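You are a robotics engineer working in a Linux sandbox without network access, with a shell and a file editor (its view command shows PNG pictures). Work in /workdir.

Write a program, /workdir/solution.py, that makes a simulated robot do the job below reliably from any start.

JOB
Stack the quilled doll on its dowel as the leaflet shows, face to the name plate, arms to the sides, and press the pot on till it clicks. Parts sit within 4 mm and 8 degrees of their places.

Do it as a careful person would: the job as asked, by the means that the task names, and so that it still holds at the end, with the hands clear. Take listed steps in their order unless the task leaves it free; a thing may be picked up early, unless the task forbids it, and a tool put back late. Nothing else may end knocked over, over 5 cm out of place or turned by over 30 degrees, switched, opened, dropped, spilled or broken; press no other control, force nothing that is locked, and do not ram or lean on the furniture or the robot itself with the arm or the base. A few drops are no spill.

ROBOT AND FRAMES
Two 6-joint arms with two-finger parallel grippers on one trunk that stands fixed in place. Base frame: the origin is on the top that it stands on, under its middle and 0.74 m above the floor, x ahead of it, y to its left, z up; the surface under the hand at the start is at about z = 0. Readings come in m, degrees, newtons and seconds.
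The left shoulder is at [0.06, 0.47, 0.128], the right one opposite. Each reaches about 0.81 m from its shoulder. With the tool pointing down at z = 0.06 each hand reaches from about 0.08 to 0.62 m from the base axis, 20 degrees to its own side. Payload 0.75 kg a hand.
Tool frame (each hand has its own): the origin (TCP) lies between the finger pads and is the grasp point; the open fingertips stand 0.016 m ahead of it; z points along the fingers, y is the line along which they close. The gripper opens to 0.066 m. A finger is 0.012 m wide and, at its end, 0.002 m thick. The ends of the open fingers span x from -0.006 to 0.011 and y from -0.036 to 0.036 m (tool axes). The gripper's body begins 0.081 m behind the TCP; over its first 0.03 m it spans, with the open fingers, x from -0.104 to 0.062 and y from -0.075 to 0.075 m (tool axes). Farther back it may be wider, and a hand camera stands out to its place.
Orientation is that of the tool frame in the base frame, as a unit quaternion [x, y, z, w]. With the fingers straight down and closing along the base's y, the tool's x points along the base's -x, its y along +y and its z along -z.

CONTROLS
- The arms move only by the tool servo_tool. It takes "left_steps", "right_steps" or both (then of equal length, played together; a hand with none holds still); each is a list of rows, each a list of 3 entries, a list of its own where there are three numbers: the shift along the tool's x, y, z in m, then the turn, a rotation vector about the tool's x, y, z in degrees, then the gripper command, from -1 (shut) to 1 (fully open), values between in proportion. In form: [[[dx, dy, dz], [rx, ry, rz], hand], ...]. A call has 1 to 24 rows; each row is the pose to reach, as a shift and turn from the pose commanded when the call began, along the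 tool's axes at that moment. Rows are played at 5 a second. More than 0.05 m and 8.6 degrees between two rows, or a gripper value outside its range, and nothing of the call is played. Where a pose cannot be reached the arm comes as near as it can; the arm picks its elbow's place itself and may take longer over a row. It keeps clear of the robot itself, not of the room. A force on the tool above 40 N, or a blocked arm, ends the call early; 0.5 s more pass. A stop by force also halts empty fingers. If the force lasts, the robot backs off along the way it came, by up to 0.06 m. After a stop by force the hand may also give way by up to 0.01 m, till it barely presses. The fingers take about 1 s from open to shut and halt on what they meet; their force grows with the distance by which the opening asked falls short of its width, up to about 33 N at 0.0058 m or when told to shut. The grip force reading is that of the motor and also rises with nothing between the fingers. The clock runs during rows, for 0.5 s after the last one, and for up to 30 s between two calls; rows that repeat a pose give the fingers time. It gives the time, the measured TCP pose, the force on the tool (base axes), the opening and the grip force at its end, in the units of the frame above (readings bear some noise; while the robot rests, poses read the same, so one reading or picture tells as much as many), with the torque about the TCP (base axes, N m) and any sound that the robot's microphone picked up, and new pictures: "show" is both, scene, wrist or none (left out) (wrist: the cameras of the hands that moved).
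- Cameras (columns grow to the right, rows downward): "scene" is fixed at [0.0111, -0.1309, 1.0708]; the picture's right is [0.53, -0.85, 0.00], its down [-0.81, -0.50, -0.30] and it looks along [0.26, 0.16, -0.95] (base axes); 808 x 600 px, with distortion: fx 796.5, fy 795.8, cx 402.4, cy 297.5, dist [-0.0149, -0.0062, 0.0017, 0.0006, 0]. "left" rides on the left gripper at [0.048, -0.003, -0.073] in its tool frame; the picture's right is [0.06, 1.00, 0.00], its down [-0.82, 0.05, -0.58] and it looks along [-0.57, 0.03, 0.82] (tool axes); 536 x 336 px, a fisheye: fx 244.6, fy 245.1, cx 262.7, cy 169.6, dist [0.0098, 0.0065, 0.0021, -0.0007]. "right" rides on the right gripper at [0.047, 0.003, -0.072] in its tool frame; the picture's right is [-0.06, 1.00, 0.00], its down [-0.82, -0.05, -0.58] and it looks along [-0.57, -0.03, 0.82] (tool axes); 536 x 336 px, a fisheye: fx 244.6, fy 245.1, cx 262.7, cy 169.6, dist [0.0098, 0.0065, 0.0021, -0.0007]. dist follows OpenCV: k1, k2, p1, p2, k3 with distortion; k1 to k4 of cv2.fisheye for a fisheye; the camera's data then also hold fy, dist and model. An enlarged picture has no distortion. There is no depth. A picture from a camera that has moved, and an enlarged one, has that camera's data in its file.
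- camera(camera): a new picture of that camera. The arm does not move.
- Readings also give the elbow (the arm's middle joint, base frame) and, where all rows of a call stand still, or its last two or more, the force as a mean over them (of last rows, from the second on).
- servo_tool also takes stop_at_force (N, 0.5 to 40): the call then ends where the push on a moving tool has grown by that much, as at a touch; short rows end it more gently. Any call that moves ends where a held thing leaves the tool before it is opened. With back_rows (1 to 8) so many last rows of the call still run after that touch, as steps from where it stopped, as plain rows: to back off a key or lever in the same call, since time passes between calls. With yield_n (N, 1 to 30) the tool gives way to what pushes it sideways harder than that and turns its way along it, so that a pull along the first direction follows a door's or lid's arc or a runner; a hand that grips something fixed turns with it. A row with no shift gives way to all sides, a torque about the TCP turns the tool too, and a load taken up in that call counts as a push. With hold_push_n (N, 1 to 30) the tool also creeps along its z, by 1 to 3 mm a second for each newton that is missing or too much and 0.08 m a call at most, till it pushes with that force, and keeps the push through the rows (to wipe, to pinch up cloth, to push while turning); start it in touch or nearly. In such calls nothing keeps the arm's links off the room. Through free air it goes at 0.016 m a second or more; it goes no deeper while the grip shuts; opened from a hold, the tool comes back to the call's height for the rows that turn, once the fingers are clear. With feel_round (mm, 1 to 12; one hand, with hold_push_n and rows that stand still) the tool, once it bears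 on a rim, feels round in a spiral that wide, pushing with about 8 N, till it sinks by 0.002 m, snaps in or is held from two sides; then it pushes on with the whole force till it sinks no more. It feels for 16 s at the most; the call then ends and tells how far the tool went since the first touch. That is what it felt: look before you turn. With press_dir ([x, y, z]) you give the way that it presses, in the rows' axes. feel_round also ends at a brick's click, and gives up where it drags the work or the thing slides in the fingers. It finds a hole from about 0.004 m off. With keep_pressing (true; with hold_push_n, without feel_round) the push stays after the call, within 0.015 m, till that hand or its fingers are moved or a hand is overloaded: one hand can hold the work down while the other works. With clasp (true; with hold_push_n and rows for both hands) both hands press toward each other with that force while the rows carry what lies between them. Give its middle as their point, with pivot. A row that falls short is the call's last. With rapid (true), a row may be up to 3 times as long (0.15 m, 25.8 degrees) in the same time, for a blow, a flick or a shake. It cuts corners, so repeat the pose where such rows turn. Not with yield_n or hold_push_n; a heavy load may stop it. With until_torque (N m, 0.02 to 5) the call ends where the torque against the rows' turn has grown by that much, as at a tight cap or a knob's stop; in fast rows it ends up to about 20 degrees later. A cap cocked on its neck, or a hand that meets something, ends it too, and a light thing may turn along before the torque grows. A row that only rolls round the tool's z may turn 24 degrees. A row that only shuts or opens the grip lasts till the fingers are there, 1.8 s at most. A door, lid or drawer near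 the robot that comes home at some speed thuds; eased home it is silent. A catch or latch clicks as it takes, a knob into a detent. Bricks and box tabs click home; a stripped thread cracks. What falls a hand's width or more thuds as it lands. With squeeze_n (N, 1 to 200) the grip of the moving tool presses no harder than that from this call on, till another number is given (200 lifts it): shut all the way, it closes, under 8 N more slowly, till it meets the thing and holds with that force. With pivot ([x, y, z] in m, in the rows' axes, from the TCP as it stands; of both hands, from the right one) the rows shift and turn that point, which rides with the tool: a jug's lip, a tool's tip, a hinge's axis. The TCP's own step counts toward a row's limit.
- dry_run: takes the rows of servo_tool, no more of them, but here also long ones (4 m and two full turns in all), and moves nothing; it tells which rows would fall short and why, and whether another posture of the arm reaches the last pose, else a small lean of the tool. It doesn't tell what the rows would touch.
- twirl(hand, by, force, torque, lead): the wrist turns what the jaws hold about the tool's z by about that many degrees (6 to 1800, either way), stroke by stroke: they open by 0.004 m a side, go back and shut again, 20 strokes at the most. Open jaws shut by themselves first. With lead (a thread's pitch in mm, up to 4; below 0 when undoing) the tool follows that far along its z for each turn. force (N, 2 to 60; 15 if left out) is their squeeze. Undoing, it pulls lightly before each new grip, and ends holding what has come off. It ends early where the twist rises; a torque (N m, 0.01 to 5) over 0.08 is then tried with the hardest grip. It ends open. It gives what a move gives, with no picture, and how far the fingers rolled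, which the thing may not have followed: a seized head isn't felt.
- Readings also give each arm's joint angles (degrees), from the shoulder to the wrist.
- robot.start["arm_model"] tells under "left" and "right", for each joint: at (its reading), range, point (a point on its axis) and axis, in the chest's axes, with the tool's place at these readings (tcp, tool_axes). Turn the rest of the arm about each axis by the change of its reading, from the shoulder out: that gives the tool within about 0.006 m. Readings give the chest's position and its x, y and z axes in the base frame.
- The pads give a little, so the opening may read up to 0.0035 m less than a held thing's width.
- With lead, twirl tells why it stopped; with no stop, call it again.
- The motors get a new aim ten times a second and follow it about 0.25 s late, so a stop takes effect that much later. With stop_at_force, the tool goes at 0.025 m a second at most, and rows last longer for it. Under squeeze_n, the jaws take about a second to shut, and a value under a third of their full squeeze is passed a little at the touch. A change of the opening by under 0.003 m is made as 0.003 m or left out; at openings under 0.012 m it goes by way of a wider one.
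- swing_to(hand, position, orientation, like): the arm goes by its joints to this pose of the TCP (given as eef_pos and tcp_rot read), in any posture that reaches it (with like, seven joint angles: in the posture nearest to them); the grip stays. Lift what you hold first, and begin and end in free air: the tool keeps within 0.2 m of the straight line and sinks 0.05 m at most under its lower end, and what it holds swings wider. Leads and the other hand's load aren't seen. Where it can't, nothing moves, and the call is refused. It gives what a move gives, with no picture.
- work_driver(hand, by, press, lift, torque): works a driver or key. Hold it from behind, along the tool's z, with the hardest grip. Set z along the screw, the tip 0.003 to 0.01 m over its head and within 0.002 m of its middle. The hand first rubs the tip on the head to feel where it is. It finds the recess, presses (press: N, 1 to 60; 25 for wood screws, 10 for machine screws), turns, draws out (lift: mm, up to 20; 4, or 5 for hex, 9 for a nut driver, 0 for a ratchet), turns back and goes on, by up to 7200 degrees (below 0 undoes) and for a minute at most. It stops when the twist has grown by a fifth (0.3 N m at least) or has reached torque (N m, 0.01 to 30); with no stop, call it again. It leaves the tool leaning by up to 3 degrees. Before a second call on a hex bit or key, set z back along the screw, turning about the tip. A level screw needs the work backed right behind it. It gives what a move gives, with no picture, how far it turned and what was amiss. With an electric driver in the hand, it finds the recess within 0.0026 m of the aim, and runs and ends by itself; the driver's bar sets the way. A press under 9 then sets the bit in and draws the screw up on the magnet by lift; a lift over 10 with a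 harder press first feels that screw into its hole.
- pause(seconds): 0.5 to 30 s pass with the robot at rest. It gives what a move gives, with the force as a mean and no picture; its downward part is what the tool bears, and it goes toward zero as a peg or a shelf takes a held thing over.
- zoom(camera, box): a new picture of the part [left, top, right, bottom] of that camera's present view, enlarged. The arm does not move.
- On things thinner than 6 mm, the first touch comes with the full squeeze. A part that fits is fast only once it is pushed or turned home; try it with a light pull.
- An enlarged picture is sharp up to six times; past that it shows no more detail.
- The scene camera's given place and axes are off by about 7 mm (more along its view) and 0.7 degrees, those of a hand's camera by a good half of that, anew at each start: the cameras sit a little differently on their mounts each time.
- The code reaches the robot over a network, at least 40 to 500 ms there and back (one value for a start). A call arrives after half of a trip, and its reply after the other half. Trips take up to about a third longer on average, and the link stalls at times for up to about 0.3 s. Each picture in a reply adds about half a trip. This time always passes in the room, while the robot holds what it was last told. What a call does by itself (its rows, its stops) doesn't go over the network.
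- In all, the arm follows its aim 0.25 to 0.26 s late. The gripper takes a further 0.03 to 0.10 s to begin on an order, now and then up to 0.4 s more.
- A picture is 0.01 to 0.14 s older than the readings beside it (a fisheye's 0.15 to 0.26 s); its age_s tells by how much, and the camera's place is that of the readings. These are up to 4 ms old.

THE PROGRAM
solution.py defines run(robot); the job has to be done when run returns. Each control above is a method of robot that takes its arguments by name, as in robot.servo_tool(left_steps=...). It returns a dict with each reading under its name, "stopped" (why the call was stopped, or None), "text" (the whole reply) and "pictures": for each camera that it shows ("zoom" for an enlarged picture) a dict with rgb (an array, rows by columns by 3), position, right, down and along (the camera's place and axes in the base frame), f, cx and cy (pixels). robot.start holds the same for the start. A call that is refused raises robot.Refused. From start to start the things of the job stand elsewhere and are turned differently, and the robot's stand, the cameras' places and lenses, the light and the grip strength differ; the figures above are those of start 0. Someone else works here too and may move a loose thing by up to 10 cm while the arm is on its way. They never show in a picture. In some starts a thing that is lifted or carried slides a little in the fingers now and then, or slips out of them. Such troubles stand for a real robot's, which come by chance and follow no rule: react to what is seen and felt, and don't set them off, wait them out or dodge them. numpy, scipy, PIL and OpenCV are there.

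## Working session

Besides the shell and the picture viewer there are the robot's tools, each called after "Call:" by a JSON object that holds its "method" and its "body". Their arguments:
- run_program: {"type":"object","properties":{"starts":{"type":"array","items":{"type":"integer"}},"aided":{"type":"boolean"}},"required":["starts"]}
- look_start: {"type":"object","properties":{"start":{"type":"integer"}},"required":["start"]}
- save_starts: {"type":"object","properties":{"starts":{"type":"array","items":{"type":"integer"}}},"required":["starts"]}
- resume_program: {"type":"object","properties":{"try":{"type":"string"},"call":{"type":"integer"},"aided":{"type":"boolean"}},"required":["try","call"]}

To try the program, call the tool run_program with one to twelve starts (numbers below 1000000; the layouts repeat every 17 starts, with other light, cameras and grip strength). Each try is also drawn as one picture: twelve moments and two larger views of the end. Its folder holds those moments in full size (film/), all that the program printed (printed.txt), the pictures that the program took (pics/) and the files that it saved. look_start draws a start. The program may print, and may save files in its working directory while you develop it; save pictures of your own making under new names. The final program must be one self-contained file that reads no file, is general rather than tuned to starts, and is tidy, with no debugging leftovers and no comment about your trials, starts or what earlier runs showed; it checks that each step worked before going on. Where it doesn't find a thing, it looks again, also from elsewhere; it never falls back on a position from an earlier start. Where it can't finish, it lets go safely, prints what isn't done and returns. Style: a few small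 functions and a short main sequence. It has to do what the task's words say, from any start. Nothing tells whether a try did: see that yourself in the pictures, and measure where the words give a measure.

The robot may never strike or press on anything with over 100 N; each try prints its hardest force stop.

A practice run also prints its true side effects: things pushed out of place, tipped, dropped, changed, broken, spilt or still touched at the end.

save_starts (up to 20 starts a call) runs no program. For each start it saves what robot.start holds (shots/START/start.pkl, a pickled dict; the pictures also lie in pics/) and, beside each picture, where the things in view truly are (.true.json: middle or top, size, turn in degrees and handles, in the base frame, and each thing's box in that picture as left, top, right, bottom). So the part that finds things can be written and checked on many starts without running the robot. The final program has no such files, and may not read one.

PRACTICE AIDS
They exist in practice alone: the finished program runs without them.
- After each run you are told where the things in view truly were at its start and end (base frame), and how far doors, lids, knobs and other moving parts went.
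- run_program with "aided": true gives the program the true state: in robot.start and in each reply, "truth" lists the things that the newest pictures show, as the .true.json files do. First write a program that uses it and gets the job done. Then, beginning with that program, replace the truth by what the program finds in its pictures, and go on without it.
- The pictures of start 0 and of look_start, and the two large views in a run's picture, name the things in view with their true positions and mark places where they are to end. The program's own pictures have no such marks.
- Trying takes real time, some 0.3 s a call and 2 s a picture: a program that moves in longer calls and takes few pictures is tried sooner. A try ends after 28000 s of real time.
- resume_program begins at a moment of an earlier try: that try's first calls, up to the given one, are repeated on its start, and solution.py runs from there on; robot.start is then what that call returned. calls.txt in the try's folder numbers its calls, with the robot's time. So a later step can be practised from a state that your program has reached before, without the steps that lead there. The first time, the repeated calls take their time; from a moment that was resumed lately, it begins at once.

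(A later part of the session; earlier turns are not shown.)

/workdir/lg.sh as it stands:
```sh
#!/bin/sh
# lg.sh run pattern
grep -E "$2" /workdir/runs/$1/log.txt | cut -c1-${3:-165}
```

Call:
{"method": "run_program", "body": {"starts": [4,5,31,25,32,17,23,27], "aided": true}}

```text
start 4: the program ran to its end; ended at 953 s after 653 calls; force stops 0; side effects: none; picture: runs/020_start4/film.png
truly, at the start (base frame, m): doll stand middle [0.188, -0.028, 0.09], turned -93.0 degrees; skirt coil middle [0.301, 0.163, 0.013], turned 28.0 degrees; skirt coil middle [0.128, 0.099, 0.011], turned 28.0 degrees; skirt coil middle [0.307, -0.1, 0.01], turned -3.0 degrees; skirt coil middle [0.324, 0.013, 0.005], turned -116.0 degrees; skirt coil middle [0.186, 0.299, 0.005], turned -16.0 degrees; skirt coil middle [0.265, 0.091, 0.013], turned -12.0 degrees; belt coil middle [0.227, -0.109, 0.01], turned -65.0 degrees; bodice coil middle [0.18, -0.209, 0.018], turned -118.0 degrees; pair of arms middle [0.41, -0.177, 0.018], turned -21.0 degrees; necklace coil middle [0.291, -0.177, 0.013], turned 50.0 degrees; doll head middle [0.296, -0.351, 0.013], turned -89.0 degrees; head pad coil middle [0.298, -0.3, 0.013], turned -155.0 degrees; water pot middle [0.24, -0.21, 0.024], turned -90.0 degrees; doll leaflet middle [0.481, 0.108, 0.133], turned -91.0 degrees; board of skirt coils middle [0.24, 0.16, 0.004], turned -90.0 degrees
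truly, at the end (base frame, m): doll stand middle [0.188, -0.026, 0.09], turned -93.0 degrees; skirt coil middle [0.188, -0.026, 0.029], turned -2.0 degrees; skirt coil middle [0.188, -0.026, 0.039], turned 66.0 degrees; skirt coil middle [0.188, -0.026, 0.049], turned 35.0 degrees; skirt coil middle [0.188, -0.026, 0.059], turned 126.0 degrees; skirt coil middle [0.188, -0.026, 0.069], turned 41.0 degrees; skirt coil middle [0.188, -0.026, 0.078], turned -154.0 degrees; belt coil middle [0.188, -0.026, 0.088], turned -54.0 degrees; bodice coil middle [0.189, -0.026, 0.103], turned 68.0 degrees; pair of arms middle [0.188, -0.026, 0.131], turned 87.0 degrees; necklace coil middle [0.188, -0.026, 0.128], turned -2.0 degrees; doll head middle [0.192, -0.026, 0.145], turned -94.0 degrees; head pad coil middle [0.188, -0.026, 0.163], turned 54.0 degrees; water pot middle [0.188, -0.026, 0.184], turned -153.0 degrees; board of doll parts middle [0.241, -0.21, 0.004], turned -90.0 degrees; board of skirt coils middle [0.24, 0.159, 0.004], turned -90.0 degrees

start 5: the program ran to its end; ended at 1252 s after 761 calls; force stops 0; side effects: none; picture: runs/020_start5/film.png
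truly, at the start (base frame, m): doll stand middle [0.287, -0.027, 0.09], turned -102.0 degrees; skirt coil middle [0.423, 0.205, 0.013], turned 59.0 degrees; skirt coil middle [0.169, 0.124, 0.005], turned -161.0 degrees; skirt coil middle [0.421, 0.299, 0.005], turned -12.0 degrees; skirt coil middle [0.285, 0.176, 0.013], turned 76.0 degrees; skirt coil middle [0.39, 0.009, 0.005], turned -143.0 degrees; skirt coil middle [0.319, 0.31, 0.005], turned -79.0 degrees; belt coil middle [0.295, -0.146, 0.013], turned 38.0 degrees; bodice coil middle [0.282, -0.257, 0.018], turned 134.0 degrees; pair of arms middle [0.421, -0.263, 0.026], turned 93.0 degrees; necklace coil middle [0.481, -0.178, 0.005], turned 132.0 degrees; doll head middle [0.385, 0.079, 0.021], turned 33.0 degrees; head pad coil middle [0.343, -0.122, 0.013], turned 146.0 degrees; water pot middle [0.34, -0.21, 0.024], turned -90.0 degrees; board of doll parts middle [0.34, -0.21, 0.004], turned -90.0 degrees; board of skirt coils middle [0.34, 0.16, 0.004], turned -90.0 degrees
truly, at the end (base frame, m): doll stand middle [0.289, -0.03, 0.09], turned -102.0 degrees; skirt coil middle [0.289, -0.029, 0.029], turned 141.0 degrees; skirt coil middle [0.289, -0.03, 0.039], turned -173.0 degrees; skirt coil middle [0.289, -0.03, 0.049], turned 53.0 degrees; skirt coil middle [0.289, -0.03, 0.059], turned 30.0 degrees; skirt coil middle [0.289, -0.03, 0.069], turned 118.0 degrees; skirt coil middle [0.289, -0.03, 0.078], turned 30.0 degrees; belt coil middle [0.289, -0.03, 0.088], turned 66.0 degrees; bodice coil middle [0.289, -0.03, 0.103], turned -69.0 degrees; pair of arms middle [0.289, -0.03, 0.131], turned 78.0 degrees; necklace coil middle [0.289, -0.03, 0.128], turned -120.0 degrees; doll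 head middle [0.292, -0.031, 0.145], turned -101.0 degrees; head pad coil middle [0.289, -0.03, 0.163], turned 133.0 degrees; water pot middle [0.289, -0.03, 0.184], turned -132.0 degrees; board of doll parts middle [0.341, -0.209, 0.004], turned -90.0 degrees; board of skirt coils middle [0.34, 0.16, 0.004], turned -90.0 degrees
Setback: the robot refused: row 1 steps farther than a row can; nothing moved.
Setback: the head pad does not lie still.

start 31: the program ran to its end; ended at 1374 s after 738 calls; force stops 0; side effects: none; picture: runs/020_start31/film.png
truly, at the start (base frame, m): doll stand middle [0.176, -0.037, 0.09], turned -91.0 degrees; skirt coil middle [0.319, 0.169, 0.013], turned 16.0 degrees; skirt coil middle [0.124, 0.077, 0.013], turned -57.0 degrees; skirt coil middle [0.338, 0.284, 0.005], turned -59.0 degrees; skirt coil middle [0.286, -0.058, 0.005], turned 99.0 degrees; skirt coil middle [0.243, 0.105, 0.013], turned -5.0 degrees; skirt coil middle [0.128, 0.186, 0.013], turned 15.0 degrees; belt coil middle [0.228, -0.152, 0.013], turned -28.0 degrees; bodice coil middle [0.417, -0.248, 0.01], turned 132.0 degrees; pair of arms middle [0.309, 0.027, 0.019], turned -29.0 degrees; necklace coil middle [0.376, -0.186, 0.005], turned -88.0 degrees; doll head middle [0.206, -0.339, 0.013], turned 108.0 degrees; head pad coil middle [0.343, -0.298, 0.013], turned -154.0 degrees; water pot middle [0.24, -0.21, 0.024], turned -90.0 degrees; doll leaflet middle [0.503, 0.083, 0.133], turned -94.0 degrees; board of skirt coils middle [0.223, 0.142, 0.004], turned -90.0 degrees
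truly, at the end (base frame, m): doll stand middle [0.176, -0.037, 0.09], turned -91.0 degrees; skirt coil middle [0.176, -0.037, 0.029], turned -42.0 degrees; skirt coil middle [0.175, -0.037, 0.039], turned -29.0 degrees; skirt coil middle [0.176, -0.037, 0.049], turned 130.0 degrees; skirt coil middle [0.176, -0.037, 0.059], turned 89.0 degrees; skirt coil middle [0.176, -0.036, 0.069], turned -144.0 degrees; skirt coil middle [0.175, -0.036, 0.079], turned -136.0 degrees; belt coil middle [0.176, -0.036, 0.089], turned -70.0 degrees; bodice coil middle [0.176, -0.036, 0.104], turned -48.0 degrees; pair of arms middle [0.176, -0.036, 0.131], turned -90.0 degrees; necklace coil middle [0.175, -0.037, 0.128], turned 162.0 degrees; doll head middle [0.305, -0.05, 0.013], turned -9.0 degrees; head pad coil middle [0.343, -0.298, 0.013], turned -154.0 degrees; water pot middle [0.24, -0.21, 0.024], turned -90.0 degrees; board of doll parts middle [0.24, -0.21, 0.004], turned -90.0 degrees; board of skirt coils middle [0.223, 0.142, 0.004], turned -90.0 degrees
Setback: the orange skirt coil does not lie still.
Setback: the head needs another grip.
Setback: no hand can get at the head.
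Setback: no hand can get at the head.
Setback: no hand can get at the head.
Setback: no hand can get at the head.
Setback: no hand can get at the head.
Setback: no hand can get at the head.
Setback: no hand can get at the head.
Setback: no hand can get at the head.
Stopping: the head could not be put in its place. Not in place: head, head pad, pot.

start 25: the program ran to its end; ended at 1006 s after 673 calls; force stops 0; side effects: none; picture: runs/020_start25/film.png
truly, at the start (base frame, m): doll stand middle [0.23, -0.018, 0.09], turned -100.0 degrees; skirt coil middle [0.305, 0.21, 0.013], turned -90.0 degrees; skirt coil middle [0.157, 0.122, 0.013], turned -32.0 degrees; skirt coil middle [0.348, 0.044, 0.009], turned -100.0 degrees; skirt coil middle [0.119, 0.197, 0.009], turned 116.0 degrees; skirt coil middle [0.261, 0.338, 0.005], turned 176.0 degrees; skirt coil middle [0.19, 0.327, 0.005], turned 83.0 degrees; belt coil middle [0.209, -0.117, 0.013], turned 154.0 degrees; bodice coil middle [0.347, -0.287, 0.018], turned 123.0 degrees; pair of arms middle [0.342, -0.147, 0.026], turned -72.0 degrees; necklace coil middle [0.285, -0.365, 0.005], turned 176.0 degrees; doll head middle [0.349, -0.041, 0.013], turned 115.0 degrees; head pad coil middle [0.236, -0.279, 0.013], turned -51.0 degrees; water pot middle [0.254, -0.204, 0.024], turned -87.0 degrees; doll leaflet middle [0.506, 0.097, 0.133], turned -91.0 degrees; board of doll parts middle [0.254, -0.204, 0.004], turned -87.0 degrees
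truly, at the end (base frame, m): doll stand middle [0.229, -0.022, 0.09], turned -100.0 degrees; skirt coil middle [0.229, -0.022, 0.029], turned -2.0 degrees; skirt coil middle [0.229, -0.022, 0.039], turned -158.0 degrees; skirt coil middle [0.229, -0.022, 0.049], turned -132.0 degrees; skirt coil middle [0.229, -0.022, 0.059], turned 176.0 degrees; skirt coil middle [0.229, -0.022, 0.069], turned -162.0 degrees; skirt coil middle [0.23, -0.022, 0.078], turned 150.0 degrees; belt coil middle [0.23, -0.022, 0.088], turned -52.0 degrees; bodice coil middle [0.229, -0.022, 0.103], turned -8.0 degrees; pair of arms middle [0.229, -0.022, 0.131], turned -100.0 degrees; necklace coil middle [0.229, -0.022, 0.128], turned 65.0 degrees; doll head middle [0.233, -0.023, 0.145], turned -97.0 degrees; head pad coil middle [0.229, -0.022, 0.163], turned -93.0 degrees; water pot middle [0.229, -0.022, 0.184], turned 114.0 degrees; board of doll parts middle [0.254, -0.202, 0.004], turned -87.0 degrees; board of skirt coils middle [0.24, 0.16, 0.004], turned -90.0 degrees

start 32: the program ran to its end; ended at 1240 s after 681 calls; force stops 0; side effects: none; picture: runs/020_start32/film.png
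truly, at the start (base frame, m): doll stand middle [0.207, -0.039, 0.09], turned -97.0 degrees; skirt coil middle [0.328, 0.196, 0.013], turned 62.0 degrees; skirt coil middle [0.188, 0.121, 0.013], turned 149.0 degrees; skirt coil middle [0.32, 0.021, 0.005], turned -172.0 degrees; skirt coil middle [0.222, 0.345, 0.005], turned -56.0 degrees; skirt coil middle [0.073, 0.19, 0.005], turned 44.0 degrees; skirt coil middle [0.315, 0.123, 0.013], turned -106.0 degrees; belt coil middle [0.193, -0.184, 0.013], turned -180.0 degrees; bodice coil middle [0.327, -0.07, 0.01], turned 58.0 degrees; pair of arms middle [0.196, -0.34, 0.021], turned -82.0 degrees; necklace coil middle [0.285, -0.261, 0.013], turned -78.0 degrees; doll head middle [0.24, -0.143, 0.021], turned 172.0 degrees; head pad coil middle [0.36, -0.261, 0.009], turned -180.0 degrees; water pot middle [0.246, -0.218, 0.024], turned -88.0 degrees; doll leaflet middle [0.502, 0.114, 0.133], turned -88.0 degrees; board of skirt coils middle [0.237, 0.174, 0.004], turned -92.0 degrees
truly, at the end (base frame, m): doll stand middle [0.207, -0.041, 0.09], turned -97.0 degrees; skirt coil middle [0.207, -0.041, 0.029], turned 31.0 degrees; skirt coil middle [0.207, -0.041, 0.039], turned 15.0 degrees; skirt coil middle [0.207, -0.041, 0.049], turned -172.0 degrees; skirt coil middle [0.207, -0.041, 0.059], turned -5.0 degrees; skirt coil middle [0.207, -0.041, 0.069], turned -115.0 degrees; skirt coil middle [0.207, -0.041, 0.078], turned 115.0 degrees; belt coil middle [0.207, -0.041, 0.088], turned -21.0 degrees; bodice coil middle [0.207, -0.041, 0.103], turned -57.0 degrees; pair of arms middle [0.207, -0.041, 0.131], turned 83.0 degrees; necklace coil middle [0.207, -0.041, 0.128], turned 135.0 degrees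; doll head middle [0.21, -0.041, 0.145], turned -97.0 degrees; head pad coil middle [0.207, -0.041, 0.163], turned -44.0 degrees; water pot middle [0.207, -0.041, 0.184], turned -156.0 degrees; board of doll parts middle [0.246, -0.217, 0.004], turned -88.0 degrees; board of skirt coils middle [0.238, 0.173, 0.004], turned -92.0 degrees

start 17: the program ran to its end; ended at 1205 s after 710 calls; force stops 0; side effects: none; picture: runs/020_start17/film.png
truly, at the start (base frame, m): doll stand middle [0.25, -0.075, 0.09], turned -90.0 degrees; skirt coil middle [0.277, 0.177, 0.013], turned 3.0 degrees; skirt coil middle [0.267, 0.021, 0.013], turned -13.0 degrees; skirt coil middle [0.085, 0.126, 0.005], turned -112.0 degrees; skirt coil middle [0.386, 0.066, 0.013], turned 19.0 degrees; skirt coil middle [0.314, -0.161, 0.012], turned 163.0 degrees; skirt coil middle [0.255, 0.253, 0.005], turned -90.0 degrees; belt coil middle [0.22, -0.2, 0.013], turned -90.0 degrees; bodice coil middle [0.399, -0.381, 0.013], turned 18.0 degrees; pair of arms middle [0.444, -0.25, 0.018], turned 101.0 degrees; necklace coil middle [0.394, -0.058, 0.005], turned 96.0 degrees; doll head middle [0.352, -0.418, 0.013], turned 143.0 degrees; head pad coil middle [0.415, -0.132, 0.005], turned 172.0 degrees; water pot middle [0.29, -0.26, 0.024], turned -90.0 degrees; board of skirt coils middle [0.29, 0.11, 0.004], turned -90.0 degrees; board of doll parts middle [0.29, -0.26, 0.004], turned -90.0 degrees
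truly, at the end (base frame, m): doll stand middle [0.251, -0.078, 0.09], turned -90.0 degrees; skirt coil middle [0.252, -0.078, 0.029], turned 104.0 degrees; skirt coil middle [0.252, -0.078, 0.039], turned -112.0 degrees; skirt coil middle [0.252, -0.078, 0.049], turned -76.0 degrees; skirt coil middle [0.251, -0.078, 0.059], turned -5.0 degrees; skirt coil middle [0.251, -0.078, 0.069], turned 172.0 degrees; skirt coil middle [0.251, -0.078, 0.078], turned 104.0 degrees; belt coil middle [0.251, -0.078, 0.088], turned 60.0 degrees; bodice coil middle [0.252, -0.078, 0.103], turned 173.0 degrees; pair of arms middle [0.251, -0.078, 0.131], turned 91.0 degrees; necklace coil middle [0.251, -0.078, 0.128], turned 85.0 degrees; doll head middle [0.255, -0.077, 0.145], turned -89.0 degrees; head pad coil middle [0.251, -0.078, 0.163], turned -179.0 degrees; water pot middle [0.251, -0.078, 0.184], turned 101.0 degrees; board of doll parts middle [0.29, -0.26, 0.004], turned -90.0 degrees; board of skirt coils middle [0.29, 0.11, 0.004], turned -90.0 degrees
Setback: the belt is not in view.

start 23: the program ran to its end; ended at 1123 s after 714 calls; force stops 0; side effects: none; picture: runs/020_start23/film.png
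truly, at the start (base frame, m): doll stand middle [0.125, -0.011, 0.09], turned -99.0 degrees; skirt coil middle [0.235, 0.337, 0.005], turned 20.0 degrees; skirt coil middle [0.13, 0.093, 0.013], turned 8.0 degrees; skirt coil middle [0.259, 0.046, 0.009], turned 53.0 degrees; skirt coil middle [0.037, 0.197, 0.005], turned -149.0 degrees; skirt coil middle [0.163, 0.218, 0.013], turned -53.0 degrees; skirt coil middle [0.155, 0.313, 0.005], turned -56.0 degrees; belt coil middle [0.144, -0.128, 0.013], turned -169.0 degrees; bodice coil middle [0.157, -0.262, 0.018], turned -10.0 degrees; pair of arms middle [0.398, -0.281, 0.018], turned -81.0 degrees; necklace coil middle [0.283, -0.156, 0.013], turned -93.0 degrees; doll head middle [0.27, -0.087, 0.013], turned 131.0 degrees; head pad coil middle [0.163, -0.356, 0.005], turned 29.0 degrees; water pot middle [0.203, -0.219, 0.024], turned -93.0 degrees; doll leaflet middle [0.421, 0.125, 0.133], turned -86.0 degrees; board of skirt coils middle [0.19, 0.16, 0.004], turned -90.0 degrees
truly, at the end (base frame, m): doll stand middle [0.125, -0.012, 0.09], turned -99.0 degrees; skirt coil middle [0.125, -0.012, 0.029], turned 142.0 degrees; skirt coil middle [0.125, -0.013, 0.039], turned 22.0 degrees; skirt coil middle [0.124, -0.013, 0.049], turned 14.0 degrees; skirt coil middle [0.124, -0.012, 0.059], turned 23.0 degrees; skirt coil middle [0.125, -0.013, 0.069], turned 114.0 degrees; skirt coil middle [0.125, -0.013, 0.078], turned 24.0 degrees; belt coil middle [0.125, -0.013, 0.088], turned -12.0 degrees; bodice coil middle [0.125, -0.013, 0.103], turned -84.0 degrees; pair of arms middle [0.124, -0.012, 0.131], turned -99.0 degrees; necklace coil middle [0.124, -0.012, 0.128], turned -27.0 degrees;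 doll head middle [0.129, -0.012, 0.145], turned -99.0 degrees; head pad coil middle [0.125, -0.012, 0.163], turned -63.0 degrees; water pot middle [0.125, -0.012, 0.184], turned -174.0 degrees; board of doll parts middle [0.203, -0.219, 0.004], turned -93.0 degrees; doll leaflet middle [0.421, 0.125, 0.133], turned -86.0 degrees
Setback: the yellow skirt coil does not lie still.
Setback: the yellow skirt coil does not lie still.

start 27: the program ran to its end; ended at 957 s after 674 calls; force stops 0; side effects: none; picture: runs/020_start27/film.png
truly, at the start (base frame, m): doll stand middle [0.236, -0.018, 0.09], turned -88.0 degrees; skirt coil middle [0.015, 0.14, 0.005], turned -142.0 degrees; skirt coil middle [0.209, 0.081, 0.013], turned 17.0 degrees; skirt coil middle [0.369, 0.046, 0.009], turned 165.0 degrees; skirt coil middle [0.173, 0.164, 0.01], turned -82.0 degrees; skirt coil middle [0.286, 0.313, 0.005], turned -89.0 degrees; skirt coil middle [0.376, -0.076, 0.005], turned 116.0 degrees; belt coil middle [0.21, -0.105, 0.009], turned 1.0 degrees; bodice coil middle [0.297, -0.301, 0.018], turned 101.0 degrees; pair of arms middle [0.343, -0.188, 0.026], turned -84.0 degrees; necklace coil middle [0.241, -0.258, 0.013], turned -63.0 degrees; doll head middle [0.472, -0.209, 0.013], turned -70.0 degrees; head pad coil middle [0.387, -0.3, 0.013], turned 21.0 degrees; water pot middle [0.29, -0.21, 0.024], turned -90.0 degrees; board of skirt coils middle [0.29, 0.16, 0.004], turned -90.0 degrees; doll leaflet middle [0.549, 0.113, 0.133], turned -81.0 degrees
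truly, at the end (base frame, m): doll stand middle [0.236, -0.02, 0.09], turned -88.0 degrees; skirt coil middle [0.236, -0.02, 0.029], turned 90.0 degrees; skirt coil middle [0.236, -0.02, 0.039], turned -100.0 degrees; skirt coil middle [0.236, -0.021, 0.049], turned 126.0 degrees; skirt coil middle [0.236, -0.021, 0.059], turned -30.0 degrees; skirt coil middle [0.236, -0.021, 0.069], turned -78.0 degrees; skirt coil middle [0.236, -0.02, 0.078], turned 85.0 degrees; belt coil middle [0.236, -0.02, 0.088], turned 31.0 degrees; bodice coil middle [0.237, -0.02, 0.103], turned 84.0 degrees; pair of arms middle [0.236, -0.02, 0.131], turned 92.0 degrees; necklace coil middle [0.236, -0.02, 0.128], turned -132.0 degrees; doll head middle [0.24, -0.02, 0.145], turned -89.0 degrees; head pad coil middle [0.236, -0.02, 0.163], turned -147.0 degrees; water pot middle [0.236, -0.02, 0.184], turned 133.0 degrees; board of doll parts middle [0.289, -0.211, 0.004], turned -90.0 degrees; board of skirt coils middle [0.29, 0.16, 0.004], turned -90.0 degrees
```

```bash
cd /workdir && wc -l src/*.py && ./lg.sh 020_start31 '!!|TURNED|TEXT' 130 | tail -40
```

```text
  107 src/a_geom.py
  194 src/b_models.py
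  277 src/c_vision.py
  201 src/d_arm.py
   73 src/e_calib.py
  166 src/f_scene.py
  161 src/g_plan.py
  354 src/h_task.py
 1533 total
104 !! locate the pair of arms is not in view [0.64]
106 !! locate the pair of arms is not in view [0.65]
112 !! locate the pair of arms is not in view [0.92]
283 !! locate the teal skirt coil is not in view [0.59]
!! NOT SEATED teal skirt coil ([0.1, -0.2, 6.6], 0.4) t=668
306 !! take_hold the orange skirt coil does not lie still 
314 !! locate the orange skirt coil is not in view [0.65]
!! NOT SEATED orange skirt coil ([112.6, -19.6, -53.6], 6.2) t=757
601 !! thread_on the head needs another grip 
!! NOT SEATED head ([131.3, -16.2, -125.5], 118.0) t=1547
625 !! plan_grip no hand can get at the head 
!! NOT SEATED head ([28.1, 18.0, 1.0], 111.1) t=1593
635 !! locate the head is not in view [0.58]
642 !! plan_grip no hand can get at the head 
647 !! locate the head is not in view [0.6]
!! NOT SEATED head ([131.7, -12.3, -132.9], 113.5) t=1641
658 !! plan_grip no hand can get at the head 
663 !! locate the head is not in view [0.51]
!! NOT SEATED head ([131.3, -11.9, -132.8], 113.5) t=1694
672 !! plan_grip no hand can get at the head 
679 !! locate the head is not in view [0.36]
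!! NOT SEATED head ([133.1, -10.0, -132.1], 113.4) t=1741
686 !! plan_grip no hand can get at the head 
694 !! locate the head is not in view [1.26]
!! NOT SEATED head ([133.2, -9.6, -132.0], 113.3) t=1789
702 !! plan_grip no hand can get at the head 
!! NOT SEATED head ([29.5, 8.2, 14.1], 150.9) t=1855
712 !! locate the head is not in view [0.38]
719 !! plan_grip no hand can get at the head 
724 !! locate the head is not in view [0.57]
!! NOT SEATED head ([131.7, -12.0, -132.8], 113.5) t=1896
735 !! plan_grip no hand can get at the head 
735 !! add_part the head could not be put in its place 
```

```bash
cd /workdir && cat src/g_plan.py
```

```text
# ---------------------------------------------------------------- planning

FINGER_BALLS = np.array([(-2.4, 1, 14.8, 1.5), (5, 1, 14.8, 1.5), (-3, 2, 8, 3.5), (8, 2, 8, 3.5), (-4, 4, -3, 6),
                         (10, 4, -3, 6), (-5, 7, -18, 10), (13, 7, -18, 10), (-7, 13, -38, 16), (15, 13, -38, 16),
                         (0, 18, -62, 27)]) * MM  # x, y, z and radius
HAND_BALLS = np.array([(0, y, -101, 26) for y in (-60, -30, 0, 30, 60)]
                      + [(53, 0, -80, 17), (35, 0, -105, 22), (-93, 10, -116, 26), (-93, -10, -116, 26),
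                         (-65, 0, -124, 28), (0, 0, -135, 38), (0, 0, -175, 46), (0, 0, -210, 50)]) * MM
SIGHT_LINE = unit(np.array([-0.46, 0, 0.89]))  # from the camera past the fingertips, in the hand's axes
CRUISE = DOWEL_TOP + 0.04


def room(arm, joints, blocks, opening, load=None, ample=1.5 * MM):
    """The arm's least gap to the blocks; 1 is ample, which is more for bulkier members."""
    finger = FINGER_BALLS + [0, opening / 2, 0, 0]
    balls = np.vstack([finger, finger * [1, -1, 1, 1], HAND_BALLS])
    if load:
        balls = np.vstack([balls, np.insert(transform(arm.hold, load.points[::len(load.points) // 24]), 3, 4 * MM, 1)])
    poses = arm.pose_at(joints)
    elbow = elbow_places(arm.shoulder, joints)
    forearm = np.linspace(elbow[..., 1, :], origin(poses @ shift(-HAND_LENGTH * UP)), 6, axis=-2)
    centres = np.concatenate([transform(poses, balls[:, :3]), elbow, forearm], -2)
    radii = np.r_[balls[:, 3], [0.05] * 2, [0.04] * 6]
    gaps = np.min([block.distance(centres.reshape(-1, 3)) for block in blocks], axis=0).reshape(centres.shape[:-1])
    return ((gaps - radii) / (ample + radii / 4)).min(-1)


def awkwardness(arm, joints, blocks, opening, load=None):
    """Small where there is room and the joints are far from their limits, infinite where it cannot be."""
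    leeway = np.minimum(joints - JOINT_RANGE[0], JOINT_RANGE[1] - joints).min(-1)
    cost, within = np.full(leeway.shape, np.inf), leeway > 0
    if within.any():
        gap = room(arm, joints[within], blocks, opening, load)
        cost[within] = np.where(gap > 0, 2 * np.exp(-1.5 * abs(gap)), np.inf)
    return cost + np.exp(-np.maximum(leeway, 0) / 8)


def travel(scene, arm, goal):
    """Take the hand up, across and down to a pose, raising or drawing back the arm for more room."""
    detours = np.array([(0, -back, back - up, 0, 0, 0) for back in (-14, 0, 12, 30) for up in (0, 8, 20)])
    blocks, start, end = scene.obstacles(arm) + [hand_block(scene.other(arm).pose)], arm.joints, arm.joints_for(goal)

    def leg(a, b):
        gap = room(arm, np.linspace(a, b, int(abs(b - a).max() / 6) + 6), blocks, arm.width, arm.part, 0.02)
        return np.linalg.norm((b - a)[..., :3], axis=-1) / 100 + 8 * np.exp(-3 * gap.min(0))

    out, back = (np.clip(arm.joints_for(raised(T, max(CRUISE - origin(T)[2], 0))) + detours, *JOINT_RANGE)
                 for T in (arm.pose, goal))
    cost = leg(start, out)[:, None] + leg(out[:, None], back) + leg(back, end)
    i, k = np.unravel_index(cost.argmin(), cost.shape)
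    arm.swing(out[i], back[k], end)


def bring(scene, arm, goal):
    """Send the other arm home, then take this one to a pose."""
    other = scene.other(arm)
    if not other.is_home:
        travel(scene, other, other.home)
    travel(scene, arm, goal)


def go_and_face(scene, point, side, part=None):
    """Bring a free hand's camera to face a point, as nearly as may be from the given side."""
    heading, tilt, distance = grid(range(0, 360, 20), range(-30, 61, 15), [0.17, 0.22, 0.28, 0.34]).T
    berth, options = [post(origin(scene.stand), DOWEL_TOP, 0.08), post((0, 0), 0.04, 9)], []
    for arm in (arm for arm in scene.arms if not arm.part):
        poses = shift(point) @ hand_turn(heading, tilt) @ shift(-origin(arm.mount) - distance[:, None] * SIGHT_LINE)
        outward = -rotate(poses, SIGHT_LINE)
        sight = point + np.linspace(0.02, 0.17, 20)[:, None, None] * outward
        hidden = np.any([block.distance(sight) < 5 * MM for block in scene.obstacles(arm, part)], axis=(0, 1))
        joints = arm.joints_for(poses)
        cost = (awkwardness(arm, joints, scene.obstacles(arm) + berth, OPEN + 0.02) + 3 * hidden - 4 * outward @ side
                + 3 * distance + abs(joints - arm.joints).max(1) / 500 - joints[:, 2] / 200)
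        options.append((cost.min(), arm, poses[cost.argmin()]))
    cost, arm, pose = min(options, key=lambda option: option[0])
    if cost == np.inf:
        raise Setback("no camera can get near enough")
    bring(scene, arm, pose)
    return arm


def grips_on(part):
    """Hand poses in the part's frame, by tilt and heading, and whether the fingers fit there."""
    tilt, heading = np.meshgrid(np.arange(-154, 155, 7), np.arange(0, 360, 10), indexing="ij")
    depth = max(17.5 * MM - part.below, 9 * MM)
    pinch = np.stack([(1.3 - 3 * np.clip(tilt / 30, -1, 1)) * MM, 0 * tilt, depth + 0 * tilt], -1)
    grips = hand_turn(heading, tilt) @ shift(-pinch)
    x, y, z = np.moveaxis(transform(inverse(grips), part.points), -1, 0) / MM
    under_finger = (z < 19) & (x > -12 + 0.31 * z) & (x < 16 - 0.41 * z)
    return grips, tilt, (abs(y) * under_finger).max(-1) < part.radius / MM + 0.5


def wide_enough(part):
    return min(2 * part.radius + 12 * MM, OPEN)


def pick_cost(scene, arm, part, hands):
    """How awkward it is to take up or set down a part with these hand poses."""
    joints = arm.joints_for(np.array([raised(hands, height) for height in (0, 0.02, 0.04)]))
    return awkwardness(arm, joints, scene.obstacles(arm, part), wide_enough(part)).max(0)


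def run_of(part):
    """How far the part travels from the tip of the dowel to its seat."""
    return DOWEL_TOP + part.below - seat_height(part)


def threading_cost(scene, arm, part, hands):
    """How awkward it is to bring a part down to these hand poses, and how far it is left to slide."""
    rises = (run_of(part) + 20 * MM) * np.linspace(1, 0, 14) ** 1.3
    joints = arm.joints_for(np.array([raised(hands, rise) for rise in rises]))
    cost = np.maximum.accumulate(awkwardness(arm, joints, scene.obstacles(arm, part), 2 * part.radius + 8 * MM))
    cost = np.moveaxis(cost, 0, -1) + np.where(rises <= max(rises[0] - 0.08, 6 * MM * (part is not POT)), 25 * rises, np.inf)
    return cost.min(-1), rises[cost.argmin(-1)]


def plan_grip(scene, part, pose):
    """The arm and grip with which the part can be taken up and threaded on, or else set down better."""
    grips, tilt, fits = grips_on(part)
    options = []
    for arm in scene.arms:
        cost = pick_cost(scene, arm, part, pose @ grips) + np.where(fits, ((tilt - 20) / 60) ** 2, np.inf)
        rows = np.isfinite(cost).any(1)
        if rows.any():
            threading = np.minimum(threading_cost(scene, arm, part, scene.seat(part) @ grips[rows])[0], 10)
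            cost[rows] += np.min([np.roll(threading, k // 10, 1) for k in range(0, 360, part.period or 10)], axis=0)
            options.append((cost.min(), arm, grips.reshape(-1, 4, 4)[cost.argmin()]))
    if not options:
        raise Setback(f"no hand can get at the {part.name}")
    return min(options, key=lambda option: option[0])[1:]


def lookout(scene, arm, over):
    """A hand pose near the one over the dowel from which the dowel shows past the part held."""
    across, along, rise = grid(np.linspace(-0.04, 0.04, 5), np.linspace(-0.1, 0.1, 21), [0, 0.015, 0.03]).T
    poses = shift(across[:, None] * over[:3, 1] + along[:, None] * np.cross(UP, over[:3, 1])) @ raised(over, rise)
    view = arm.without_load(arm.photograph())
    free = cv2.distanceTransform(np.uint8(np.pad(view.clear[90:-90, 20:-20], [(90, 90), (20, 20)])), cv2.DIST_L2, 3)
    dowel = grid([0], [0], np.linspace(DOWEL_TOP - 0.02, DOWEL_TOP, 24))
    marks = transform(scene.stand, np.vstack([dowel, grid([-0.048, 0, 0.048], [-0.048, 0, 0.048], [BASE_TOP])]))
    shows = sample(np.minimum(free / 25, 1), view.project(transform(arm.pose @ inverse(poses), marks)), 0).mean(1)
    cost = awkwardness(arm, arm.joints_for(poses), scene.obstacles(arm), arm.width, arm.part)
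    return poses[np.argmin(np.minimum(cost, 99) / 4 - 4 * shows + 5 * apart(poses, over))]


def resting_place(scene, arm):
    """A hand pose that stands its part on a free bit of table near the stand, as upright as may be."""
    part, blocks = arm.part, scene.obstacles(arm)
    places = grid(np.arange(0.1, 0.45, 0.03), np.arange(-0.42, 0.43, 0.03), [BOARD_TOP])
    gap = np.sort([block.distance(places) for block in blocks], axis=0)[1]
    places = places[gap > part.extent + 0.03] * [1, 1, 0]
    turns = hand_turn(*grid(range(0, 360, 30), range(-44, 45, 4)).T)
    lowest = transform(turns @ arm.hold, part.points)[..., 2].min(1)
    hands = shift(places[:, None]) @ raised(turns, MM - lowest)
    cost = (np.array([pick_cost(scene, arm, part, hand) for hand in hands]) + 4 * apart(hands, scene.stand)
            + abs(wrap(tilt_of(turns @ arm.hold), 180 if part.two_sided else 360)) / 10)
    if not np.isfinite(cost).any():
        raise Setback(f"there is no room to set the {part.name} down")
    return hands.reshape(-1, 4, 4)[cost.argmin()]
```

```bash
cd /workdir && cat src/h_task.py
```

```text
# ---------------------------------------------------------------- finding things

SURVEY = [  # for the left hand: its place, its heading as seen from the shoulder, its tilt
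    ((0.30, 0.30, 0.24), 30, 15), ((0.20, 0.30, 0.26), 110, 30), ((0.34, 0.32, 0.26), 150, 35),
    ((0.34, 0.18, 0.26), 110, 25), ((0.26, 0.04, 0.25), 150, 30), ((0.18, 0.14, 0.23), 100, 40),
    ((0.20, 0.20, 0.24), -40, 15), ((0.24, 0.24, 0.24), -110, 30)]


def tour(arm):
    """Take the arm over its side of the table and home again, giving a wide view at each stop."""
    for place, heading, tilt in SURVEY:
        place = np.multiply(place, [1, arm.sign, 1])
        x, y, _ = arm.shoulder - place
        arm.swing(arm.joints_for(shift(place) @ hand_turn(np.degrees(np.arctan2(y, x)) + arm.sign * heading, tilt)))
        yield arm.photograph()
    arm.swing(arm.joints_for(arm.home))


def first_survey(scene):
    """Calibrate the arms and their cameras and map the table."""
    wide, cork, fingers = ({arm: [] for arm in scene.arms} for _ in range(3))
    for arm in scene.arms:
        arm.line(arm.home)
    for arm in scene.arms:
        for view in tour(arm):
            wide[arm].append(view.picture)
            table = np.array([arm.view_of(picture).colours_at(NEAR_TABLE) for picture in wide[arm]])
            arm.gain *= TABLE_RGB / table_colour(table)
            fingers[arm].append(arm.photograph(2.3, (263, 135)))
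            inward = cv2.distanceTransform(np.pad(cork_mask(arm.view_of(view.picture)), 1), cv2.DIST_L2, 3)
            if inward.max() > 10:
                middle = view.on_level(np.array(cv2.minMaxLoc(inward)[3]), BOARD_TOP)
                cork[arm].append(arm.look_at(middle, 0.26).picture)
    calibrate({arm: list(map(arm.view_of, wide[arm] + cork[arm])) for arm in scene.arms}, fingers)
    take_stock(scene, [arm.view_of(picture) for arm in scene.arms for picture in wide[arm]])


def go_home(scene):
    bring(scene, scene.arms[0], scene.arms[0].home)


def take_stock(scene, views):
    scene.map(views)
    for part in reversed(scene.loose):
        with suppress(Setback):
            examine(scene, part)
    find_name_plate(scene)


def fit_stand(scene, view):
    last = raised(scene.stand, -origin(scene.stand)[2])
    shape = StandOutline(scene.stacked, origin(inverse(last) @ view.pose))
    steps = np.arange(-12, 13, 6) * MM
    rough = [fit_edges(view, shape, start, (18, 12, 8, 6), firmness=(1, 1, 3000, 1e6, 1e6, 1))[0]
             for start in shift(grid(steps, steps, [0])) @ last]
    return max((fit_edges(view, shape, pose, (5, 4, 3, 3), last, (1, 1, 500, 300, 300, 1)) for pose in rough),
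               key=lambda entry: entry[1].mean())


def sight_stand(scene, view):
    """Measure the stand's pose anew, making most sure of the dowel's tip."""
    pose, fits = fit_stand(scene, view)
    if fits.mean() < (0.5 if scene.stacked else 0.6) or abs(origin(pose)[2]) > 8 * MM:
        raise Setback("the stand is not where it was")
    scene.stand = shift(transform(pose, DOWEL_TOP * UP)[0] - DOWEL_TOP * UP) @ turn("z", yaw_of(pose))


def find_stand(scene, arm):
    """Measure the stand's pose from where the arm is, or else search for it; gives the arm that saw it."""
    for _ in range(6):
        with suppress(Setback):
            sight_stand(scene, arm.without_load(arm.look_at(origin(scene.stand) + 0.06 * UP, 0.24)))
            return arm
        arm = go_and_face(scene, origin(scene.stand), next(scene.sides))
        scene.map_stand(plan_view([arm.photograph()]))
    raise Setback("the stand cannot be found")


def find_name_plate(scene):
    """Look at the stand's sides in turn and take the one with the plate as its front; gives the arm that saw it."""
    plate = grid([BASE_HALF + MM], np.linspace(-0.02, 0.02, 30), np.linspace(0.011, 0.019, 6))
    for _ in range(10):
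        expected = scene.stand
        arm = go_and_face(scene, transform(expected, plate).mean(0), unit(expected[:3, 0] + 0.7 * UP))
        arm = find_stand(scene, arm)
        points = transform(scene.stand, plate)
        view = arm.look_at(points.mean(0), 0.15)
        strips = points + np.linspace(-4 * MM, 4 * MM, 17)[:, None, None] * scene.stand[:3, 0]
        if colour_map(np.nan_to_num(view.colours_at(strips)), "brass").mean(1).max() > 0.4:
            return arm
        if apart(expected, scene.stand) < 0.02:
            scene.stand = scene.stand @ turn("z", 90)
    raise Setback("the name plate cannot be found")


def identify(scene, arm, part, spot):
    """Make sure that the part is at this spot, and see how it lies; the head is judged by its face."""
    view = arm.look_at(origin(spot), 2 * part.extent + 0.05)
    pose = locate(view, part, spot)
    if part.colour == "blue" and BODICE in scene.loose and blue_part_at(view, pose) is not part:
        raise Setback(f"this is not the {part.name}")
    scene.note(part, pose)
    if part is HEAD:
        arm = go_and_face(scene, origin(pose), unit(pose[:3, 0] + 1.2 * UP), HEAD)
        with suppress(Setback):
            scene.note(HEAD, locate(arm.look_at(origin(pose), 0.09), HEAD, pose))


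def spots_around(scene, arm, part, guess):
    yield guess
    yield from scene.spots(scene.plan_without_leaflet([arm.photograph()]), part)


def examine(scene, part):
    """Look closely at and around the places where the part may be, from two sides if need be."""
    for guess in scene.loose[part] * 2:
        arm = go_and_face(scene, origin(guess), next(scene.sides), part)
        for spot in spots_around(scene, arm, part, guess):
            with suppress(Setback):
                return identify(scene, arm, part, spot)
    raise Setback(f"the {part.name} cannot be found")


def find_part(scene, part):
    """Look for a part where it was last seen, and then all over the table."""
    try:
        examine(scene, part)
    except Setback:
        go_home(scene)
        take_stock(scene, [view for arm in scene.arms for view in tour(arm)])
        examine(scene, part)


# ---------------------------------------------------------------- handling parts

SQUEEZE, FULL_SQUEEZE, FIRM_PUSH = 16, 200, 32  # newtons


def measure_hold(arm):
    """See how the part sits in the fingers."""
    arm.check_grip()
    view = arm.look_at(origin(arm.load), 2 * arm.part.extent + 0.025)
    hand = view.pose @ inverse(arm.mount)
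    arm.hold = inverse(hand) @ locate(view, arm.part, hand @ arm.hold, enough=0.9)


def approach(scene, part):
    """Bring a hand over the part: gives the arm, the part's pose as seen from there, and the grip."""
    for _ in range(3):
        planned = scene.loose[part][0]
        arm, grip = plan_grip(scene, part, planned)
        bring(scene, arm, raised(planned @ grip, scene.clearance(planned)))
        view = arm.look_at(origin(planned), 2 * part.extent + 0.036)
        seen = scene.note(part, locate(view, part, planned, enough=1.1))
        if apart(planned, scene.loose[part][0]) < 5 * MM and difference(part, planned, seen) < 6:
            return arm, seen, moved_to(planned, origin(seen)) @ grip
    raise Setback(f"the {part.name} does not lie still")


def take_hold(scene, part):
    """Grip a part; one that is on the dowel already also tells where the dowel is."""
    arm, pose, hand = approach(scene, part)
    if scene.is_threaded(part, pose, 9 * MM):
        scene.stand = shift((origin(pose) - origin(scene.stand)) * [1, 1, 0]) @ scene.stand
    arm.set_opening(wide_enough(part))
    arm.settle(raised(hand, part.above + 7 * MM), (1.5 * MM, 1.5 * MM, 3 * MM))
    arm.settle(hand, (1.5 * MM, 1.5 * MM, MM))
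    arm.part, arm.hold = part, inverse(arm.pose) @ pose
    arm.set_opening(0, squeeze_n=SQUEEZE)
    arm.check_grip()
    return arm


def rise(scene, arm):
    stretch = 0.02 if arm.part and scene.at_dowel(arm.pose, 0.03) else 0.06
    arm.glide(raised(arm.pose, scene.clearance(arm.pose)), stretch)


def let_go(scene, arm):
    """Open the fingers a little, draw them back and lift the hand clear."""
    scene.loose[arm.part], arm.part = [arm.load], None
    arm.set_opening(arm.width + 9 * MM)
    arm.line(arm.pose @ shift(-0.025 * UP), 0.01)
    rise(scene, arm)
    arm.opening = OPEN


def over_seat(scene, arm, height):
    """The nearest hand pose that holds the part in line with the dowel, this high over its seat."""
    return raised(turned_like(arm.part, scene.seat(arm.part), arm.load), height) @ inverse(arm.hold)


def carry_to_dowel(scene, arm):
    """Take the part to where the dowel shows past it; true if the dowel is seen where it was."""
    part = arm.part
    hands = scene.seat(part) @ turn("z", np.arange(0, 360, part.period or 10)) @ inverse(arm.hold)
    cost = threading_cost(scene, arm, part, hands)[0]
    if cost.min() == np.inf:
        raise Setback(f"the {part.name} needs another grip")
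    bring(scene, arm, lookout(scene, arm, raised(hands[cost.argmin()], run_of(part) + 18 * MM)))
    with suppress(Setback):
        sight_stand(scene, arm.without_load(arm.look_at(origin(scene.stand) + 0.12 * UP, 0.16)))
        return True
    find_stand(scene, arm)
    return False


def has_slipped(arm):
    """Measure the hold anew; true if it has changed so much that the way must be planned again."""
    before = arm.hold
    measure_hold(arm)
    return difference(arm.part, before, arm.hold) > 12 or apart(before, arm.hold) > 7 * MM


def enter_tip(scene, arm):
    """Lower the part onto the tip of the dowel."""
    tip = run_of(arm.part)
    if has_slipped(arm):
        return
    arm.settle(over_seat(scene, arm, tip + 14 * MM), (2 * MM, 2 * MM, 5 * MM))
    if has_slipped(arm):
        return
    arm.line(over_seat(scene, arm, tip + 7 * MM))
    arm.settle(over_seat(scene, arm, tip + 3 * MM), (1.1 * MM, 1.1 * MM, 4 * MM))
    arm.glide(over_seat(scene, arm, tip - 10 * MM), 5 * MM)
    measure_hold(arm)


def guide_down(scene, arm):
    """Take the part down the dowel as far as the hand can follow, turning it to the front."""
    slide = threading_cost(scene, arm, arm.part, over_seat(scene, arm, 0)[None])[1][0]
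    least = 1.5 * MM if arm.part.period else 5 * MM  # keeps the fingertips off the part below
    arm.glide(over_seat(scene, arm, np.clip(slide + MM, least, run_of(arm.part) - 12 * MM)))


def press_home(scene, arm):
    """Push the pot straight down till it clicks, then ease off."""
    arm.set_opening(0, squeeze_n=FULL_SQUEEZE)
    arm.creep(-1.5 * MM, until=lambda: scene.pot_is_fast or arm.push > FIRM_PUSH)
    arm.creep(1.5 * MM, until=lambda: arm.push < 4)
    if not scene.pot_is_fast:
        raise Setback("the pot has not clicked")


def thread_on(scene, arm):
    """Bring the part held onto the dowel, turned about the right way."""
    for _ in range(6):
        if scene.is_threaded(arm.part, arm.load) and difference(arm.part, scene.seat(arm.part), arm.load) < 30:
            return
        rise(scene, arm)
        measure_hold(arm)
        if carry_to_dowel(scene, arm):
            enter_tip(scene, arm)
    raise Setback(f"the {arm.part.name} does not go on the dowel")


def set_down(scene, arm):
    rise(scene, arm)
    with suppress(Setback):
        measure_hold(arm)
    hand = resting_place(scene, arm)
    bring(scene, arm, raised(hand, 0.04))
    arm.glide(hand, 0.01)


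def free_hands(scene):
    """After a setback: leave what the hands hold on the dowel or on the table, and lift them clear."""
    for arm in scene.arms:
        if arm.part and arm.is_empty:
            scene.loose[arm.part].append(shift(origin(arm.pose) * [1, 1, 0]))
            arm.part = None
            arm.set_opening(0.02)
        if arm.part:
            if not scene.is_threaded(arm.part, arm.load, 6 * MM):
                set_down(scene, arm)
            let_go(scene, arm)
        elif origin(arm.pose)[2] < CRUISE:
            rise(scene, arm)
        arm.opening = OPEN


def is_seated(scene, arm, part, within=5):
    """Look at the doll from where the arm is; true if the part is in its place, to within so many degrees."""
    seat = scene.seat(part)
    try:
        pose = locate(arm.look_at(origin(seat), 2 * part.extent + 0.04), part, seat, enough=1.1)
    except Setback:
        return False
    height = (origin(pose) - origin(seat))[2]
    if height > -7 * MM:
        scene.loose[part] = [pose]
    return (scene.at_dowel(pose, 6 * MM) and abs(height) < 7 * MM and (part is not POT or scene.pot_is_fast)
            and difference(part, seat, pose) < (within if part.period else 12))


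def is_done(scene, arm, part):
    """Whether the part is seated; the head, alike either way up from behind, is also checked from the front."""
    if not is_seated(scene, arm, part):
        return False
    if part is HEAD:
        arm = go_and_face(scene, origin(scene.seat(HEAD)), unit(scene.stand[:3, 0] + UP), HEAD)
        return is_seated(scene, arm, HEAD, within=12)
    return True


def add_part(scene, part):
    """Work on a part till it is seen in its place on the dowel."""
    for attempt in range(9):
        try:
            if attempt:
                free_hands(scene)
                onlooker = go_and_face(scene, origin(scene.seat(part)), next(scene.sides), part)
                if is_done(scene, find_stand(scene, onlooker), part):
                    return
            if attempt or not scene.loose[part]:
                find_part(scene, part)
            arm = take_hold(scene, part)
            thread_on(scene, arm)
            (press_home if part is POT else guide_down)(scene, arm)
            let_go(scene, arm)
            if is_done(scene, arm, part):
                return
        except Setback as setback:
            print(f"Setback: {setback}.")
    raise Setback(f"the {part.name} could not be put in its place")


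def build_doll(scene):
    for part in LEAFLET_ORDER[len(scene.stacked):]:
        add_part(scene, part)
        scene.stacked.append(part)
        del scene.loose[part]


def persist(step, scene):
    """Give a step three tries."""
    for _ in range(2):
        with suppress(Setback):
            return step(scene)
    step(scene)


def run(robot):
    scene = Scene([Arm(robot, "left"), Arm(robot, "right")])
    try:
        persist(first_survey, scene)
        build_doll(scene)
    except Setback as setback:
        missing = ", ".join(part.name for part in LEAFLET_ORDER[len(scene.stacked):])
        print(f"Stopping: {setback}. Not in place: {missing}.")
    if scene.leaflet is not None:
        for step in (free_hands, go_home):
            with suppress(Setback):
                persist(step, scene)
```

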